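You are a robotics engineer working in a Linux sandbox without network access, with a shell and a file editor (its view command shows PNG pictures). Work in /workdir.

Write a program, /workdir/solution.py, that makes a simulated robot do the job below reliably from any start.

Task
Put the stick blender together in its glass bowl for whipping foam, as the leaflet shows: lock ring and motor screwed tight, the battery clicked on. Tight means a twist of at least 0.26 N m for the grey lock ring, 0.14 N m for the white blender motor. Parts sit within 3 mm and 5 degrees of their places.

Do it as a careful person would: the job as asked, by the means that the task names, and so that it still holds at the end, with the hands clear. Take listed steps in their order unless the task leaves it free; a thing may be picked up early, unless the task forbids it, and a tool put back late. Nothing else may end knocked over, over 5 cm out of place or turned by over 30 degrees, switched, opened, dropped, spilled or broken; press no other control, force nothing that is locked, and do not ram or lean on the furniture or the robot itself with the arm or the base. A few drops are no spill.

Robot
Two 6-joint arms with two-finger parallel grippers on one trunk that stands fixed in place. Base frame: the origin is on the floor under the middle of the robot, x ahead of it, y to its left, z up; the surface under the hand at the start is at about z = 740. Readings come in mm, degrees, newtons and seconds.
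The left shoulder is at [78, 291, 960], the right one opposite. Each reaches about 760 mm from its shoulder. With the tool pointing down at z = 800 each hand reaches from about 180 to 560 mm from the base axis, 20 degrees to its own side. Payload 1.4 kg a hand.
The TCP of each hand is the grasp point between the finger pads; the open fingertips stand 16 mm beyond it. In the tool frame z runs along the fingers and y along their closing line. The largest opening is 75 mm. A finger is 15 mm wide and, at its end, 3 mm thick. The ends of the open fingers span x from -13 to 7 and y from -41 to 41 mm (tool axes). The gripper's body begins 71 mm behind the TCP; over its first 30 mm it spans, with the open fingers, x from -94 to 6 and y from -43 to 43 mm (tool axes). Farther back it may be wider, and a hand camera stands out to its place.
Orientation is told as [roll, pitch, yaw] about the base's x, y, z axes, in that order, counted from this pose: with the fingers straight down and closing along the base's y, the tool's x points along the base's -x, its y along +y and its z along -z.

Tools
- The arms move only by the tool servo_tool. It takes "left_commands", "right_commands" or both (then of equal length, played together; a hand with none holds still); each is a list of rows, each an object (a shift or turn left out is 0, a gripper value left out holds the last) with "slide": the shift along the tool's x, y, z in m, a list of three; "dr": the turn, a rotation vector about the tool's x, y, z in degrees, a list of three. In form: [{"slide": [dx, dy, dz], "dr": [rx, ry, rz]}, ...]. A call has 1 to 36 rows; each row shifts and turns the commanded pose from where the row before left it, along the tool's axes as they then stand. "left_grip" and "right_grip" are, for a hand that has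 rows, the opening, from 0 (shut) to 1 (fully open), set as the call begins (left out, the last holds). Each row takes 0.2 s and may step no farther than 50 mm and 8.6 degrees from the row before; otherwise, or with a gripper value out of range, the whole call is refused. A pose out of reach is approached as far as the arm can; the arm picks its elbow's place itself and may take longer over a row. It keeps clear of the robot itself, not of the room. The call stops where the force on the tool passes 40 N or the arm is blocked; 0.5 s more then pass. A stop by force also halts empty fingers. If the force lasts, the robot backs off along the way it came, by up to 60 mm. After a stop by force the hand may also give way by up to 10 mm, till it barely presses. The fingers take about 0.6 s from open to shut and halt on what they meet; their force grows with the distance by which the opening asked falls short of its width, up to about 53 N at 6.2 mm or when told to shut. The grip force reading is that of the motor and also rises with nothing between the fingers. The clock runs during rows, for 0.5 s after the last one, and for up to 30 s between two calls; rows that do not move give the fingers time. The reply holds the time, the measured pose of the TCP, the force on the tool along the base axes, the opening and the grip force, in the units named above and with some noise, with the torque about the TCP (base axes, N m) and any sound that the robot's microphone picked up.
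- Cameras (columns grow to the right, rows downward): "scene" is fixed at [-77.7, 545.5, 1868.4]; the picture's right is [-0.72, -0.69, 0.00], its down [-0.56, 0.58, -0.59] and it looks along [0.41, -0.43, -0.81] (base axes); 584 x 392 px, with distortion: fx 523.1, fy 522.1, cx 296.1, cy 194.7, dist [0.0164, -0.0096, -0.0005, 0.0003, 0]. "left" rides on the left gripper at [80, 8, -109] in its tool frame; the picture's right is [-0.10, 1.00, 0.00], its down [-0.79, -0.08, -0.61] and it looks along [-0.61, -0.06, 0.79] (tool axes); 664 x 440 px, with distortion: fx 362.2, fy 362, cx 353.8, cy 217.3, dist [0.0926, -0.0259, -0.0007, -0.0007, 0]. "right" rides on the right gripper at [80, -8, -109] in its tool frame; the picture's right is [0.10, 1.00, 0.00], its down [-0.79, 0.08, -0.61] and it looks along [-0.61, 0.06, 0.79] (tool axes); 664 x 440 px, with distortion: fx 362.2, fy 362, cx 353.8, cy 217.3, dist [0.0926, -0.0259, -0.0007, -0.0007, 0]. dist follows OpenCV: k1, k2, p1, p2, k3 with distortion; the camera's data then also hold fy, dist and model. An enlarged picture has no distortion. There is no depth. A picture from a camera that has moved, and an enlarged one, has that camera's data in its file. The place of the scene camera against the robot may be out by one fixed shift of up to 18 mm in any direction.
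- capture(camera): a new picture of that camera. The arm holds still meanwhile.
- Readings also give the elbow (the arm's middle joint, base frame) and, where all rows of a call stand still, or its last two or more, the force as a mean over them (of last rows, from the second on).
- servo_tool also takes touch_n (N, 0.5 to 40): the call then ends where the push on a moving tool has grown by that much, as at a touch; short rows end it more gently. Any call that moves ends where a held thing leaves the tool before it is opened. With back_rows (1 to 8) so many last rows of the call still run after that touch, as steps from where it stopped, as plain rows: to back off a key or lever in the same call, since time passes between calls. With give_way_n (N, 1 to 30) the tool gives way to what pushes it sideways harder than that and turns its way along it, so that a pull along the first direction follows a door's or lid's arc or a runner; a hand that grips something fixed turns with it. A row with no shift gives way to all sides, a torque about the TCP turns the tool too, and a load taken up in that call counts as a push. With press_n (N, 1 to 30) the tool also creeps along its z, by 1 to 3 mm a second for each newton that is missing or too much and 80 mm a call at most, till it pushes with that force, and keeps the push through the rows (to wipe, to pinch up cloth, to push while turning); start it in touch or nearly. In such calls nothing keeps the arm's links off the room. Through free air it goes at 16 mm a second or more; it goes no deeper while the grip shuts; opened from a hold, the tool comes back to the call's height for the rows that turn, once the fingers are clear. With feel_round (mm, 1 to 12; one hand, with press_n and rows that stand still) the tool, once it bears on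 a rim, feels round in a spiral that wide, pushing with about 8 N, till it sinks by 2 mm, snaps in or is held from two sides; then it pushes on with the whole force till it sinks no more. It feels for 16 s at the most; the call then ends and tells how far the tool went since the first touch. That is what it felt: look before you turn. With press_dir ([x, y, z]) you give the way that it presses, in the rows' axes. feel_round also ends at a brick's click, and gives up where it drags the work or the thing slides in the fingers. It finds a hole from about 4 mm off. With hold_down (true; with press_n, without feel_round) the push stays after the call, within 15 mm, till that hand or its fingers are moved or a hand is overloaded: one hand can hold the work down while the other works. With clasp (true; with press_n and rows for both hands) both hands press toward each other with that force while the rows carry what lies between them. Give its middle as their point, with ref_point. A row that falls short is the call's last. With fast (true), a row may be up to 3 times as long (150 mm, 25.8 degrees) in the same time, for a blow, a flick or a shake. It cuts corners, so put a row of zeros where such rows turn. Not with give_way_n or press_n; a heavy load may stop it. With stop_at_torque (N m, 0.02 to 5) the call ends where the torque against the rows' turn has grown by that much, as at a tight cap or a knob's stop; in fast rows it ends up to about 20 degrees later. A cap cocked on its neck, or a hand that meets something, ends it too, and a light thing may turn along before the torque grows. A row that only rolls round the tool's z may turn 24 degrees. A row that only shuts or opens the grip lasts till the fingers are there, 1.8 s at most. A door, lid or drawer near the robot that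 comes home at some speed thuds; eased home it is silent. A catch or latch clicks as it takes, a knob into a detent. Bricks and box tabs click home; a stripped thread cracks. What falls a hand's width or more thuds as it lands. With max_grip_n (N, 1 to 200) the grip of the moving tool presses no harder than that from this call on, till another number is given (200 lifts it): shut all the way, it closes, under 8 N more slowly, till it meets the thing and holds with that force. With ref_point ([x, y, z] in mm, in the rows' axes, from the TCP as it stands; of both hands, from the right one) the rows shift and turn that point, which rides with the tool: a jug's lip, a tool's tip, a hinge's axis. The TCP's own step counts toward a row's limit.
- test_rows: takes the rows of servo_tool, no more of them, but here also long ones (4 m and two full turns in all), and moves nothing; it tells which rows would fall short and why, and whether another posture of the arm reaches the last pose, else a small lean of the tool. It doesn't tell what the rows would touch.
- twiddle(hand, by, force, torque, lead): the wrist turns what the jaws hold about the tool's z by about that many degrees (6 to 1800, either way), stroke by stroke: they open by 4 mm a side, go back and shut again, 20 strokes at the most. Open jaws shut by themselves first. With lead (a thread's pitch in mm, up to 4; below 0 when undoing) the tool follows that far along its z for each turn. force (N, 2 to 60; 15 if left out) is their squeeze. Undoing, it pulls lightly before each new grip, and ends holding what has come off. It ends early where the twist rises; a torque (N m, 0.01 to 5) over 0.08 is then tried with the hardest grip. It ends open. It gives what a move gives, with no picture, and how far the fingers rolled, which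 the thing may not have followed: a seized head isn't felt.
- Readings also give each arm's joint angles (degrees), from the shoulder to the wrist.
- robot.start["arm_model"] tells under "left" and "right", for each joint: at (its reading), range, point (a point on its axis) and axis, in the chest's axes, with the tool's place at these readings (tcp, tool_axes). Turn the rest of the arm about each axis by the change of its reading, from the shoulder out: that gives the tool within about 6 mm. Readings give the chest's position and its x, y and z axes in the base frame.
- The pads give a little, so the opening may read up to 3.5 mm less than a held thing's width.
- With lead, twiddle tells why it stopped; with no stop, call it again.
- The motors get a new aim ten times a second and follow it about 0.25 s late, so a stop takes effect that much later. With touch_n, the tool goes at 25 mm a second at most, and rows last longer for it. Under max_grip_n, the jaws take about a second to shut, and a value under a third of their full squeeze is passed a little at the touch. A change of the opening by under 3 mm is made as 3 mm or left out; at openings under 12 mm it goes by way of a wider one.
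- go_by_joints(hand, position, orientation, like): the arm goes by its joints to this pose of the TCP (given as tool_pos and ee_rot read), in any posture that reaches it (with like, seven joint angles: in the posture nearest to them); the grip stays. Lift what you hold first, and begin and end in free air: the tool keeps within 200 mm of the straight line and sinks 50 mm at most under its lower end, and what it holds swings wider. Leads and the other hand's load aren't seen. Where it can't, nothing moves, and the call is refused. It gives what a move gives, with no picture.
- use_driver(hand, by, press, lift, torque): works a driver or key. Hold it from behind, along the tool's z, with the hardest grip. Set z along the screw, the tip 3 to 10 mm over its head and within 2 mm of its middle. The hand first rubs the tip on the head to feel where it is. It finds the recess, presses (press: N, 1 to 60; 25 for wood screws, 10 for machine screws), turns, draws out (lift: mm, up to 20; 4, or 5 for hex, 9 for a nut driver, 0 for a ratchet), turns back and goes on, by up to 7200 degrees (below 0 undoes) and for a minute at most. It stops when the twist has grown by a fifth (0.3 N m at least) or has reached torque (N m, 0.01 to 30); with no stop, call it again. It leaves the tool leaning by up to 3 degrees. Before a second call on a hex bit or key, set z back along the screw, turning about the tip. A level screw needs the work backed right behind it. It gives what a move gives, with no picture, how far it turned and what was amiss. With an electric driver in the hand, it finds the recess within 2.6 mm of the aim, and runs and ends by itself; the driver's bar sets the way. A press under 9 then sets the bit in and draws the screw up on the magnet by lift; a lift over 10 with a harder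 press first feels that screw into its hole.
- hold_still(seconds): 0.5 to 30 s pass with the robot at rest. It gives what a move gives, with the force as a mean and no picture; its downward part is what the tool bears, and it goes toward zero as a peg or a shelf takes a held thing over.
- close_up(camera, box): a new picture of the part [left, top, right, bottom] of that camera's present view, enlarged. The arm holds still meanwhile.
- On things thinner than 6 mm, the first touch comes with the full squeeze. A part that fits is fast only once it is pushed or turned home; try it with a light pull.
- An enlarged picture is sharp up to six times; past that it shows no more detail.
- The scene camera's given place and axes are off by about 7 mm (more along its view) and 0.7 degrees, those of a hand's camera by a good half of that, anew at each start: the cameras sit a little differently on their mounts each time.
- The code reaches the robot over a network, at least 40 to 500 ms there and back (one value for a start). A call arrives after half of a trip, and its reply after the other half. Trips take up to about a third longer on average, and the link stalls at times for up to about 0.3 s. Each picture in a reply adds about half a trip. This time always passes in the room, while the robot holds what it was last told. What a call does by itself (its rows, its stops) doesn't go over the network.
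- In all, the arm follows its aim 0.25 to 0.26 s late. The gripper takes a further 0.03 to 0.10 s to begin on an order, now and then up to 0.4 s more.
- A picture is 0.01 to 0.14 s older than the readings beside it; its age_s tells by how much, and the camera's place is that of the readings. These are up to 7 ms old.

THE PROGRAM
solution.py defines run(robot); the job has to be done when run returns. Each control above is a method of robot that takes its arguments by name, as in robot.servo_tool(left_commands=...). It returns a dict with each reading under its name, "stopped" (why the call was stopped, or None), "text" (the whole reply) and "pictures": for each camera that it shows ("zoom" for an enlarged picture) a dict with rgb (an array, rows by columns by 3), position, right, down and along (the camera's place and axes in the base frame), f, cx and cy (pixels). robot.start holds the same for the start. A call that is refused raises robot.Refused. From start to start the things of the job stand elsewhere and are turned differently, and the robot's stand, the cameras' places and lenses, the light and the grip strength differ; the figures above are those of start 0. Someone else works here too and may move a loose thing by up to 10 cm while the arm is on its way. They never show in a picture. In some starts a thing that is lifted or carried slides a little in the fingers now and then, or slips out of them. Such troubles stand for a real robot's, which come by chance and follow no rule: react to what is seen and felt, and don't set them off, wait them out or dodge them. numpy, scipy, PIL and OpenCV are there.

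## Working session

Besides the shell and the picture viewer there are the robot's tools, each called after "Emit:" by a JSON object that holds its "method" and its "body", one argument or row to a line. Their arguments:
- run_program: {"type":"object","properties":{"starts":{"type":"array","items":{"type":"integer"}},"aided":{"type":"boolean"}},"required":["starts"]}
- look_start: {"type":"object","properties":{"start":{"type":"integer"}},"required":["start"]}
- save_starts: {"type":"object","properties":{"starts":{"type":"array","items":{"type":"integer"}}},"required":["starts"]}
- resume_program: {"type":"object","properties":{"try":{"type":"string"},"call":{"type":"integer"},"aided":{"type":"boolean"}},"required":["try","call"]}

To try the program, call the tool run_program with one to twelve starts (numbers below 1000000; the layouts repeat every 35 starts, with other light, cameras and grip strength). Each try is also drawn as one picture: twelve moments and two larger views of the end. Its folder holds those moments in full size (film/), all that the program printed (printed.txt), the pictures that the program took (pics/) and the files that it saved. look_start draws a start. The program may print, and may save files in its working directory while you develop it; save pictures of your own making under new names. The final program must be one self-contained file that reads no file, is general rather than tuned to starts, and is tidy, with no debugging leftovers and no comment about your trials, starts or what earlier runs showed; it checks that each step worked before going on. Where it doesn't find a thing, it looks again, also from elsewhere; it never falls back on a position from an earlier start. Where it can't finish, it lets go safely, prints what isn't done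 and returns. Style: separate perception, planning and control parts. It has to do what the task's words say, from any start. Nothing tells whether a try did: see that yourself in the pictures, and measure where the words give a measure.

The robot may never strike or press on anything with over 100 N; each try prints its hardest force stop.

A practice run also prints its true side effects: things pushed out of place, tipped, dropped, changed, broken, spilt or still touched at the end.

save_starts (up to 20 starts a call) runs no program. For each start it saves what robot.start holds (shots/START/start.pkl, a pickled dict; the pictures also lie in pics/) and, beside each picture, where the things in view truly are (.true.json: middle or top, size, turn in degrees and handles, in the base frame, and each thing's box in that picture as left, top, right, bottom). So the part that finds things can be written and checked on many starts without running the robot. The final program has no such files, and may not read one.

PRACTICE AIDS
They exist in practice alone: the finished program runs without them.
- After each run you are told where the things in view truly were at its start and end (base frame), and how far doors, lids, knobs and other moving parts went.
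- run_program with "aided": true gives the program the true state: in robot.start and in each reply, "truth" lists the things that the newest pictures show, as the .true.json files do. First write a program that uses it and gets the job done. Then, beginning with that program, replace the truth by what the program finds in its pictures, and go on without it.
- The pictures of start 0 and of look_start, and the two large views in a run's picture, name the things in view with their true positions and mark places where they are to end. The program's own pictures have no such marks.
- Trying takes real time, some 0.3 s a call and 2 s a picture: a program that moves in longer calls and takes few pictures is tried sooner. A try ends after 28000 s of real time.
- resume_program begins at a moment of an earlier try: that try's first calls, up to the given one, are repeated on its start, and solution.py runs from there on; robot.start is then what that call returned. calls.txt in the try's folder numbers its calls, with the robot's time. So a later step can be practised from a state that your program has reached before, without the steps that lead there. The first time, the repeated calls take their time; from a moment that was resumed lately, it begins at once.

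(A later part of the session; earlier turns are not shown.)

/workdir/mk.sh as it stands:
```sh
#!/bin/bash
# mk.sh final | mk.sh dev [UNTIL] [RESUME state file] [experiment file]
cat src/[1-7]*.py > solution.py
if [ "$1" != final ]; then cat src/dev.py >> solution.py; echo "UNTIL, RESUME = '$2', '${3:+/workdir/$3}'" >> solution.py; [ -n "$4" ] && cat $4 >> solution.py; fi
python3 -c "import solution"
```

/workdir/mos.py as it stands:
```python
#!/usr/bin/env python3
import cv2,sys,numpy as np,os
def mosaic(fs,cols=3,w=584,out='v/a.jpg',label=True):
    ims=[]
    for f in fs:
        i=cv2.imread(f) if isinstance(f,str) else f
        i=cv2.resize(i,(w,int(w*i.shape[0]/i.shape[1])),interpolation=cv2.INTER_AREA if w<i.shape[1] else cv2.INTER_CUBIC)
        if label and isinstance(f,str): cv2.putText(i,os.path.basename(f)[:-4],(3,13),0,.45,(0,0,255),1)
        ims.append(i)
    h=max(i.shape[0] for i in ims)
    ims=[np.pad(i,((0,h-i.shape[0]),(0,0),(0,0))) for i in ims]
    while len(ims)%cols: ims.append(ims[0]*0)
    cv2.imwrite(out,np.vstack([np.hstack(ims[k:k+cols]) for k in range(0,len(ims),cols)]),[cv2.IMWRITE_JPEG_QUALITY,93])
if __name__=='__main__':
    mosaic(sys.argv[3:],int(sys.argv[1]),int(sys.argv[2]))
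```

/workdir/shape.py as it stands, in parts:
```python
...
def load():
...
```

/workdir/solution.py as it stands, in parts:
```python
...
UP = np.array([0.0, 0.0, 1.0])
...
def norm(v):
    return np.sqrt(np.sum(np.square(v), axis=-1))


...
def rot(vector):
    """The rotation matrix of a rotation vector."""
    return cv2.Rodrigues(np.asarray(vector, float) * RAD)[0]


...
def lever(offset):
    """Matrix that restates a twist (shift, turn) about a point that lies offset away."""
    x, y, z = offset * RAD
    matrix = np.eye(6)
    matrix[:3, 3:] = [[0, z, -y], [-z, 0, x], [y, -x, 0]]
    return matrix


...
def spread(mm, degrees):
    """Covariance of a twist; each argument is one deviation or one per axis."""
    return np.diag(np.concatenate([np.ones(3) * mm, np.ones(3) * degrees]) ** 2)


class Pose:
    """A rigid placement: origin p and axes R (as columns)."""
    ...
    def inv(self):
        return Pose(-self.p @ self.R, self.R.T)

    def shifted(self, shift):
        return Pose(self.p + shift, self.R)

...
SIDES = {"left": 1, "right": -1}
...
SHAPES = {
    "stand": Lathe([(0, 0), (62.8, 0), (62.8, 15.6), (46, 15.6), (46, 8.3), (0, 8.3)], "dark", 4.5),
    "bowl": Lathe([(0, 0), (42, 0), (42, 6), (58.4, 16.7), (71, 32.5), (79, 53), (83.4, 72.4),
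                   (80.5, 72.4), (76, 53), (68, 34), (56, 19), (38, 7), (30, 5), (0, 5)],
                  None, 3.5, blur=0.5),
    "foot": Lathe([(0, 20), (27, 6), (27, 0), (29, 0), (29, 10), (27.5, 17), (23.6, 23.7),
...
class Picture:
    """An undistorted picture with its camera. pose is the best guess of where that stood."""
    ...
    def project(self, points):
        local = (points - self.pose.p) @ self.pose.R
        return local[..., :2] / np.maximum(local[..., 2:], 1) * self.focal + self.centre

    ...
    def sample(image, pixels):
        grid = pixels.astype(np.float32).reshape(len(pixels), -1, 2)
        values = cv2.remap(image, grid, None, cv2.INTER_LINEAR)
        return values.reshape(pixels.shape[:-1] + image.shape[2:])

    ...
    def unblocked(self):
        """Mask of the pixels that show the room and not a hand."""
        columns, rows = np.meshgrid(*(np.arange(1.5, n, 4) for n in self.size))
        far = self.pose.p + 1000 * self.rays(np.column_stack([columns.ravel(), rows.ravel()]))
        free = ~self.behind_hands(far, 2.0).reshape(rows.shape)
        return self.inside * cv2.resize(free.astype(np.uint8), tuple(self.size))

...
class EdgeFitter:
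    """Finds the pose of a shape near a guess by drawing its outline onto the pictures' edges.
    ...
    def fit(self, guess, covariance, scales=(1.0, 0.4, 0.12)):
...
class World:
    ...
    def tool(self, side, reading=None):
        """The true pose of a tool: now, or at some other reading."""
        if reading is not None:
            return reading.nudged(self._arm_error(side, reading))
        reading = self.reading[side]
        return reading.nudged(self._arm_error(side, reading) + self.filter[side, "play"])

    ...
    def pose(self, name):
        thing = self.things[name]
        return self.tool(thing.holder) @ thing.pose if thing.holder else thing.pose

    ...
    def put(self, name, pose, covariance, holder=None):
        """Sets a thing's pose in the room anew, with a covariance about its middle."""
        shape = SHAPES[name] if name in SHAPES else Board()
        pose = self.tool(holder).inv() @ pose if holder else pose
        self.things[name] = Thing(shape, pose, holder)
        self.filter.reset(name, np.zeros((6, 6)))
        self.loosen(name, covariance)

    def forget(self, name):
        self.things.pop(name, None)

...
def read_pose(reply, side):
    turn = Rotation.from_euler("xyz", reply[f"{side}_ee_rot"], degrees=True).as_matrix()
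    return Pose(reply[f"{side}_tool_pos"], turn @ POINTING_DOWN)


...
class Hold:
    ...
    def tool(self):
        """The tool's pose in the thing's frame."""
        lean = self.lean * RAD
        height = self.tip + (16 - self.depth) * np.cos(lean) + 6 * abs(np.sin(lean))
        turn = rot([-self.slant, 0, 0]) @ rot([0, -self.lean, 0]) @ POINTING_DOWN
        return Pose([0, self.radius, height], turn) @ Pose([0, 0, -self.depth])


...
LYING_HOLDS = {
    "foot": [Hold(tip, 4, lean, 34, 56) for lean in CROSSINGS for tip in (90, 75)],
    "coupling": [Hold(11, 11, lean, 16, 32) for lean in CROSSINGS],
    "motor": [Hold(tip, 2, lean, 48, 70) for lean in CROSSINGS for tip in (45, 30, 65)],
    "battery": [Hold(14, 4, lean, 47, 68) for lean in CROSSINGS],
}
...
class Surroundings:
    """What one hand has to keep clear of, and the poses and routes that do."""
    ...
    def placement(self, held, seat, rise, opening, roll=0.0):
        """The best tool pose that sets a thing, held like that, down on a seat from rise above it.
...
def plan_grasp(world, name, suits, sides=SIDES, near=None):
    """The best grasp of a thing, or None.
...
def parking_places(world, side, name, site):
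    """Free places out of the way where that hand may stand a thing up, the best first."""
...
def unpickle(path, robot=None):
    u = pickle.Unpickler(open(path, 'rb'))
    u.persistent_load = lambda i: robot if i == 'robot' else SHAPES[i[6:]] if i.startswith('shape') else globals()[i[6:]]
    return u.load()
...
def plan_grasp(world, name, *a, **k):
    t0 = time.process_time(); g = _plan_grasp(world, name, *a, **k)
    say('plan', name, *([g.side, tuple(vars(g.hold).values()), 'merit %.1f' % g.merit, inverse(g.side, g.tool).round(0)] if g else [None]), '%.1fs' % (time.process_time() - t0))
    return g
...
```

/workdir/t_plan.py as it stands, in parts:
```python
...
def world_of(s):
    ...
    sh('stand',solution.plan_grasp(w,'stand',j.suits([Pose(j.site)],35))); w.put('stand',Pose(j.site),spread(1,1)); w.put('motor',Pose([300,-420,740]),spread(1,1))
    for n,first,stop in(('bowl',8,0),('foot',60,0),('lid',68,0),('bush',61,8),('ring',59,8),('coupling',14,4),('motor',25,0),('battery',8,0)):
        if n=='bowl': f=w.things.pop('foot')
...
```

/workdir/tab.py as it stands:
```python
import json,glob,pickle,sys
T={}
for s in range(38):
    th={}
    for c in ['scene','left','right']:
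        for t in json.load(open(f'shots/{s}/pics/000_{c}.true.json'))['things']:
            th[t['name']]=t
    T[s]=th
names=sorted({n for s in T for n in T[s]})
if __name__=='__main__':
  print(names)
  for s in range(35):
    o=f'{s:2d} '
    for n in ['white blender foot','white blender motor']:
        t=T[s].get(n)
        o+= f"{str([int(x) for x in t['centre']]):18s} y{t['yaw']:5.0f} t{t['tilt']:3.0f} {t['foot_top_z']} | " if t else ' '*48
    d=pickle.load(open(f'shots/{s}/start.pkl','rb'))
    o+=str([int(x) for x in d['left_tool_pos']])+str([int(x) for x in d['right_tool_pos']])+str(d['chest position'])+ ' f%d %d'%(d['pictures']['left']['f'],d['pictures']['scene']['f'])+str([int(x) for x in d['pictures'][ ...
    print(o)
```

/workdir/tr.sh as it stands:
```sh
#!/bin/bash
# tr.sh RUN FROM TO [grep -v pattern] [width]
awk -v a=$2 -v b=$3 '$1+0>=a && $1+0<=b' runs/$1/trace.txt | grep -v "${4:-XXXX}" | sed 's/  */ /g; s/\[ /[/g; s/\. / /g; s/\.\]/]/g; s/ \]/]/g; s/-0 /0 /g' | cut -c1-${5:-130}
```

```bash
cd /workdir; ./tr.sh 025_start19 566 620 'None | stops so far' 250
```

```text
566 STEP end
567 l trip.travel 27 [445 157 848] miss [-6.5 0.8 -1.3 0.2 -0.3 0.9] F [-1 2 0] Mz 0.05 w 74.7
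568 l trip.travel 12 [554 208 896] miss [-8.9 5.1 -0.9 0 -0.1 0.6] F [2 0 -0] Mz 0.02 w 74.7
569 l trip.travel 22 [235 417 1012] miss [-10.5 -1.5 -0.1 -0.4 -0.4 1.5] F [1 1 -1] Mz 0.00 w 74.7
570 sync [-1.6 0 -0.4 0.2 0 -0.2] 903.0
571 l experiment.grip 1 [243 416 1013] miss [-1.8 -2.3 0.9 -0.3 -0.2 0.1] F [-1 -1 -1] Mz 0.02 w 59.7
572 l trip.travel 26 [451 155 850] miss [-0.3 -0.7 0 0.1 -0.1 -0] F [-3 1 0] Mz 0.03 w 59.7
573 l trip.travel 12 [563 204 896] miss [-0.1 0.9 -1.4 0.3 0.4 -0.1] F [3 -1 -0] Mz -0.01 w 59.7
574 l trip.travel 22 [244 418 1015] miss [-0.7 -1.1 2.6 -0.2 0 0.4] F [0 0 -1] Mz 0.01 w 59.7
575 sync [-1.5 0.8 0.3 0.1 0.5 -0.1] 918.5
576 l experiment.grip 1 [243 417 1014] miss [-2 -1.9 1.7 -0.5 0.2 0.4] F [1 1 1] Mz -0.01 w 59.7
577 l trip.travel 26 [451 155 848] miss [0.3 -0.9 -1.8 0.1 -0.1 -0] F [-3 1 0] Mz 0.01 w 59.7
578 l trip.travel 12 [563 204 896] miss [-0.1 0.4 -1.4 0.3 0.5 -0.1] F [2 -2 -0] Mz 0.04 w 59.7
579 l trip.travel 22 [245 419 1013] miss [0.5 0.8 1.2 -0.1 -0.3 0.5] F [1 1 1] Mz 0.03 w 59.7
580 r trip.travel 24 [452 -151 841] miss [-2.2 0.3 -9.7 -0.3 1 0.5] F [-2 -1 0] Mz -0.02 w 59.0
581 r trip.travel 12 [561 -202 889] miss [-1.7 -0.8 -11.1 -0.6 1.2 0] F [2 1 -1] Mz -0.02 w 59.0
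582 r trip.travel 22 [244 -421 1007] miss [2.4 -0.2 -3.9 -0.8 1 1] F [-1 0 -1] Mz -0.01 w 59.0
583 sync [1.2 -2.4 -1.4 -0.3 0.1 -0.3] 947.4
584 r experiment.grip 1 [240 -422 1011] miss [-1.1 -1 0.3 -0.2 0.4 -0.1] F [0 0 -1] Mz -0.03 w 59.0
585 r trip.travel 24 [454 -150 848] miss [-0.7 1.2 -2 0.3 0.2 0] F [-1 0 1] Mz -0.02 w 59.0
586 r trip.travel 11 [560 -202 900] miss [-2 -1.2 -0.2 -0.2 0.2 -0.3] F [3 1 -0] Mz -0.02 w 59.0
587 r trip.travel 22 [239 -423 1013] miss [-2.2 -1.6 2 -0.6 -0.1 0] F [0 2 -1] Mz 0.01 w 59.0
588 sync [0.2 -1 0.4 -0.3 -0.2 -0.2] 962.2
589 r experiment.grip 1 [239 -422 1012] miss [-2.1 -0.6 1.8 -0.4 0.1 0.2] F [0 0 0] Mz -0.04 w 59.0
590 r trip.travel 24 [452 -151 849] miss [-2.5 0.1 -1.1 0.1 0.3 0.1] F [-3 0 -0] Mz 0.03 w 59.0
591 r trip.travel 11 [560 -199 900] miss [-2.3 1.5 -0.7 -0.1 0.3 -0.5] F [3 0 -0] Mz 0.00 w 59.0
592 r trip.travel 22 [242 -421 1010] miss [0.9 0.2 -0.5 -0.1 -0.3 0.3] F [0 0 -2] Mz -0.02 w 59.0
592 STEP after
```

```bash
cd /workdir && ./mk.sh dev && cat > t_ly.py <<'E'
from t_plan import *
solution.say=lambda *a: None
j=world_of(10); w=j.world; j.site=np.array([295,-40,740.])
for n in ('motor','coupling','battery','foot'):
  sh=SHAPES[n]; keep=w.things[n]
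  for side in ['right']:
    P=parking_places(w,side,n,j.site); w.forget(n); room=Surroundings(w,side,alone=True)
    print(n,'place ok:',[(h.lean,h.tip,sum(bool(room.placement(h.tool().inv(),p,35,h.width+8)) for p in P)) for h in LYING_HOLDS[n]])
    for yaw in range(0,360,45):
        Rm=rot(UP*yaw)@rot([0,sh.lying[0],0]); w.put(n,Pose(np.array([330,-150,740+sh.lying[1]])-Rm@sh.middle,Rm),spread(1,1)); ok=[]
        solution.plan_grasp(w,n,lambda r,h: ok.append(h.lean),[side]); print('  ',yaw,sorted(set(ok)))
  w.things[n]=keep
E
python3 t_ly.py; cat > t_top.py <<'E'
import pickle,sys,glob
from solution import *
from mos import mosaic
ims=[]
for run in sorted(glob.glob('runs/010_*'))[:10]:
    start,log=pickle.load(open(run+'/log.pkl','rb'))
    X,Y=np.meshgrid(np.arange(800,100,-4.),np.arange(700,-700,-4.),indexing='ij'); P=np.stack([X,Y,0*X+740],-1); acc=[]
    for e in log:
        if e['tag']=='f': continue
        p=Picture(e['pic']); p.hands=[(read_pose(e['r'],k),e['r'][k+'_gripper_width']) for k in SIDES]; u=p.project(P); fr=cv2.erode(p.unblocked(),np.ones((25,25)))
        acc.append(np.where(Picture.sample(fr,u)[...,None]>0,np.exp(Picture.sample(p.tone,u))-30,np.nan))
    im=np.nan_to_num(np.nanmedian(acc,0)).astype(np.uint8)[...,::-1].copy(); im[150,::4]=(0,0,255); im[::4,75]=im[::4,275]=(0,0,255); ims.append(im)
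mosaic(ims,4,400,'v/a.jpg')
E
python3 t_top.py 2>/dev/null
```

```text
motor place ok: [(50, 45, 8), (50, 30, 8), (50, 65, 8), (60, 45, 7), (60, 30, 7), (60, 65, 7), (70, 45, 0), (70, 30, 0), (70, 65, 7), (80, 45, 0), (80, 30, 0), (80, 65, 0), (90, 45, 0), (90, 30, 0), (90, 65, 0), (-45, 45, 8), (-45, 30, 8), (-45, 65, 8), (-55, 45, 8), (-55, 30, 0), (-55, 65, 8), (-65, 45, 0), (-65, 30, 0), (-65, 65, 8), (-75, 45, 0), (-75, 30, 0), (-75, 65, 0)]
   0 [60, 70, 80, 90]
   45 [60, 70, 80, 90]
   90 [-75, 60, 70, 80, 90]
   135 [-75, -65, -55, -45, 50, 60, 70, 80, 90]
   180 [-75, -65, -55, -45]
   225 [-75, -65, -55, -45]
   270 [-75, -65, -55, -45, 70, 80, 90]
   315 [-75, -65, -55, 70, 80, 90]
coupling place ok: [(50, 11, 7), (60, 11, 0), (70, 11, 0), (80, 11, 0), (90, 11, 0), (-45, 11, 8), (-55, 11, 0), (-65, 11, 0), (-75, 11, 0)]
   0 [60, 70, 80, 90]
   45 [80, 90]
   90 [50, 60, 70, 80, 90]
   135 [-75, -65, -55, -45, 60, 70, 80, 90]
   180 [-75, -65]
   225 [-75, -65, -55, -45]
   270 [-75, -65, -55, -45, 80, 90]
   315 [-75, -65, 80, 90]
battery place ok: [(50, 14, 7), (60, 14, 0), (70, 14, 0), (80, 14, 0), (90, 14, 0), (-45, 14, 8), (-55, 14, 0), (-65, 14, 0), (-75, 14, 0)]
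   0 [70, 80, 90]
   45 [80, 90]
   90 [50, 60, 70, 80, 90]
   135 [-75, -65, -55, -45, 50, 60, 70, 80, 90]
   180 [-75, -65]
   225 [-75, -65, -55, -45]
   270 [-75, -65, -55, -45, 50, 60, 70, 80, 90]
   315 [-75, -65, 50, 60, 70, 80, 90]
foot place ok: [(50, 90, 8), (50, 75, 8), (60, 90, 8), (60, 75, 8), (70, 90, 8), (70, 75, 8), (80, 90, 7), (80, 75, 7), (90, 90, 0), (90, 75, 0), (-45, 90, 8), (-45, 75, 8), (-55, 90, 8), (-55, 75, 8), (-65, 90, 8), (-65, 75, 8), (-75, 90, 8), (-75, 75, 8)]
   0 [70, 80, 90]
   45 [90]
   90 [60, 70, 80, 90]
   135 [-75, -65, -55, -45, 60, 70, 80, 90]
   180 [-75]
   225 [-75, -65, -55, -45]
   270 [-75, -65, -55, -45, 80, 90]
   315 [-75, 80, 90]
```

View /workdir/v/a.jpg

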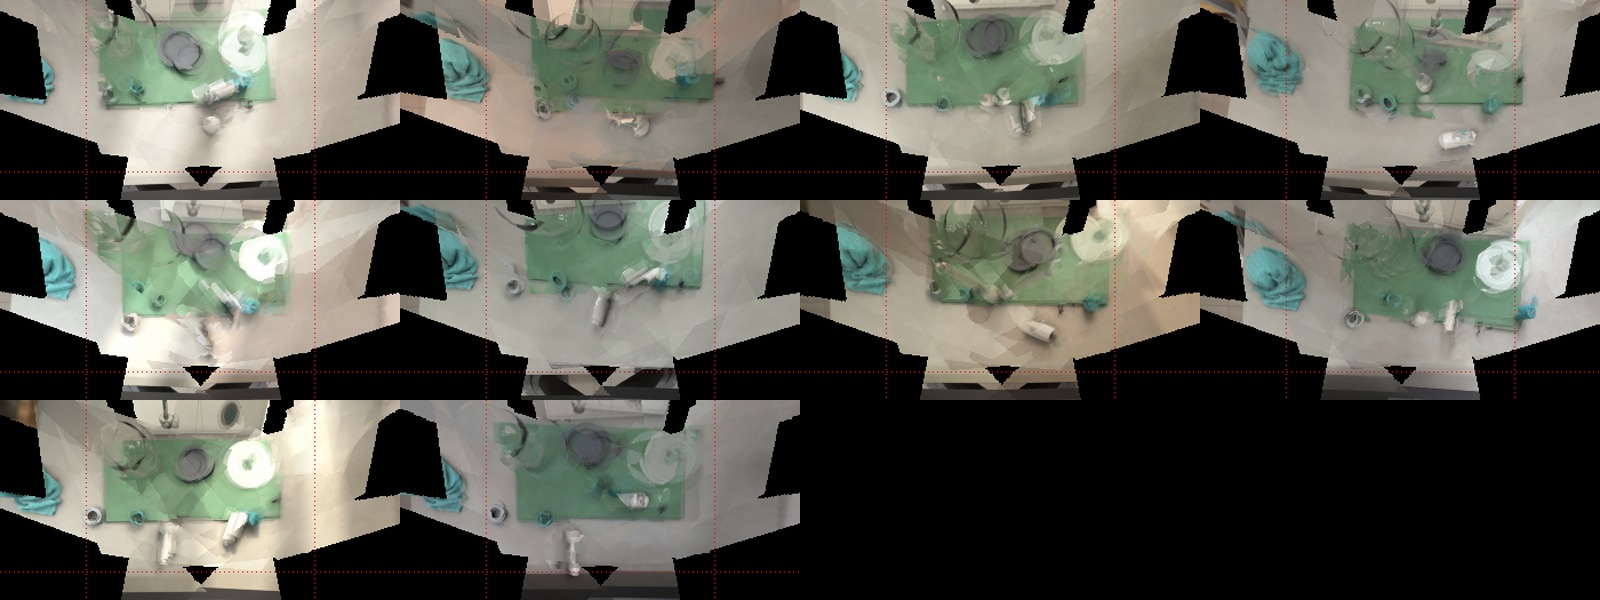

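```bash
cd /workdir && cat > t_fit.py <<'E'
# refit logged looks: python3 t_fit.py RUN... ; true scores vs scores at a displaced (absent) pose
import sys,pickle,collections
from solution import *
def looks(run):
    for r in unpickle(run+'/log.pkl'):
        if 'pic' in r and r['name']!='board':
            d=pickle.load(open(run+'/o/%03d.pkl'%r['pic'],'rb')); d['rgb']=cv2.imdecode(d['rgb'],1); p=Picture(d); p.pose=r['cam']; p.hands=r['hands']; yield r,p
if __name__=='__main__':
  S=collections.defaultdict(list); rng=np.random.default_rng(0)
  for run in sys.argv[1:]:
    for r,p in looks(run):
        sh=SHAPES[r['name']]; F=EdgeFitter([p],sh,r['others']); a=rng.uniform(0,6.3)
        f=F.fit(r['guess'].shifted(np.array([np.cos(a),np.sin(a),0])*rng.uniform(25,60)),lever(-r['guess'].R@sh.middle)@spread(4,5)@lever(-r['guess'].R@sh.middle).T)
        if r['fit']: S[r['name']].append((r['fit'].score,r['fit'].seen,f.score if f and f.seen>.2 and norm(f.pose.p-r['fit'].pose.p)>6 else 0))
  np.set_printoptions(precision=2)
  for n,v in S.items():
    v=np.array(v); print(n,len(v),'true',np.percentile(v[:,0],[0,10,50]),'seen',np.percentile(v[:,1],[0,10,50]),'false',np.percentile(v[:,2],[50,90,100]))
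E
time python3 t_fit.py runs/015_* runs/020_* runs/021_* runs/024_*
```

```text
motor 38 true [0.56 0.63 0.71] seen [0.29 0.36 0.47] false [0.21 0.44 0.62]
stand 26 true [0.51 0.54 0.65] seen [0.13 0.18 0.4 ] false [0.1  0.26 0.4 ]
bowl 30 true [0.62 0.7  0.75] seen [0.35 0.38 0.53] false [0.31 0.45 0.59]
foot 58 true [0.3  0.55 0.63] seen [0.14 0.26 0.43] false [0.18 0.34 0.43]
lid 24 true [0.36 0.45 0.58] seen [0.2  0.27 0.64] false [0.15 0.28 0.33]
bush 17 true [0.67 0.69 0.76] seen [0.44 0.46 0.62] false [0.18 0.22 0.26]
ring 15 true [0.73 0.74 0.8 ] seen [0.46 0.47 0.67] false [0.18 0.46 0.52]
coupling 14 true [0.64 0.66 0.73] seen [0.21 0.36 0.61] false [0.19 0.26 0.35]
battery 11 true [0.65 0.66 0.76] seen [0.64 0.65 0.71] false [0.31 0.36 0.42]
real	0m28.105s
user	0m19.573s
sys	0m0.715s
```

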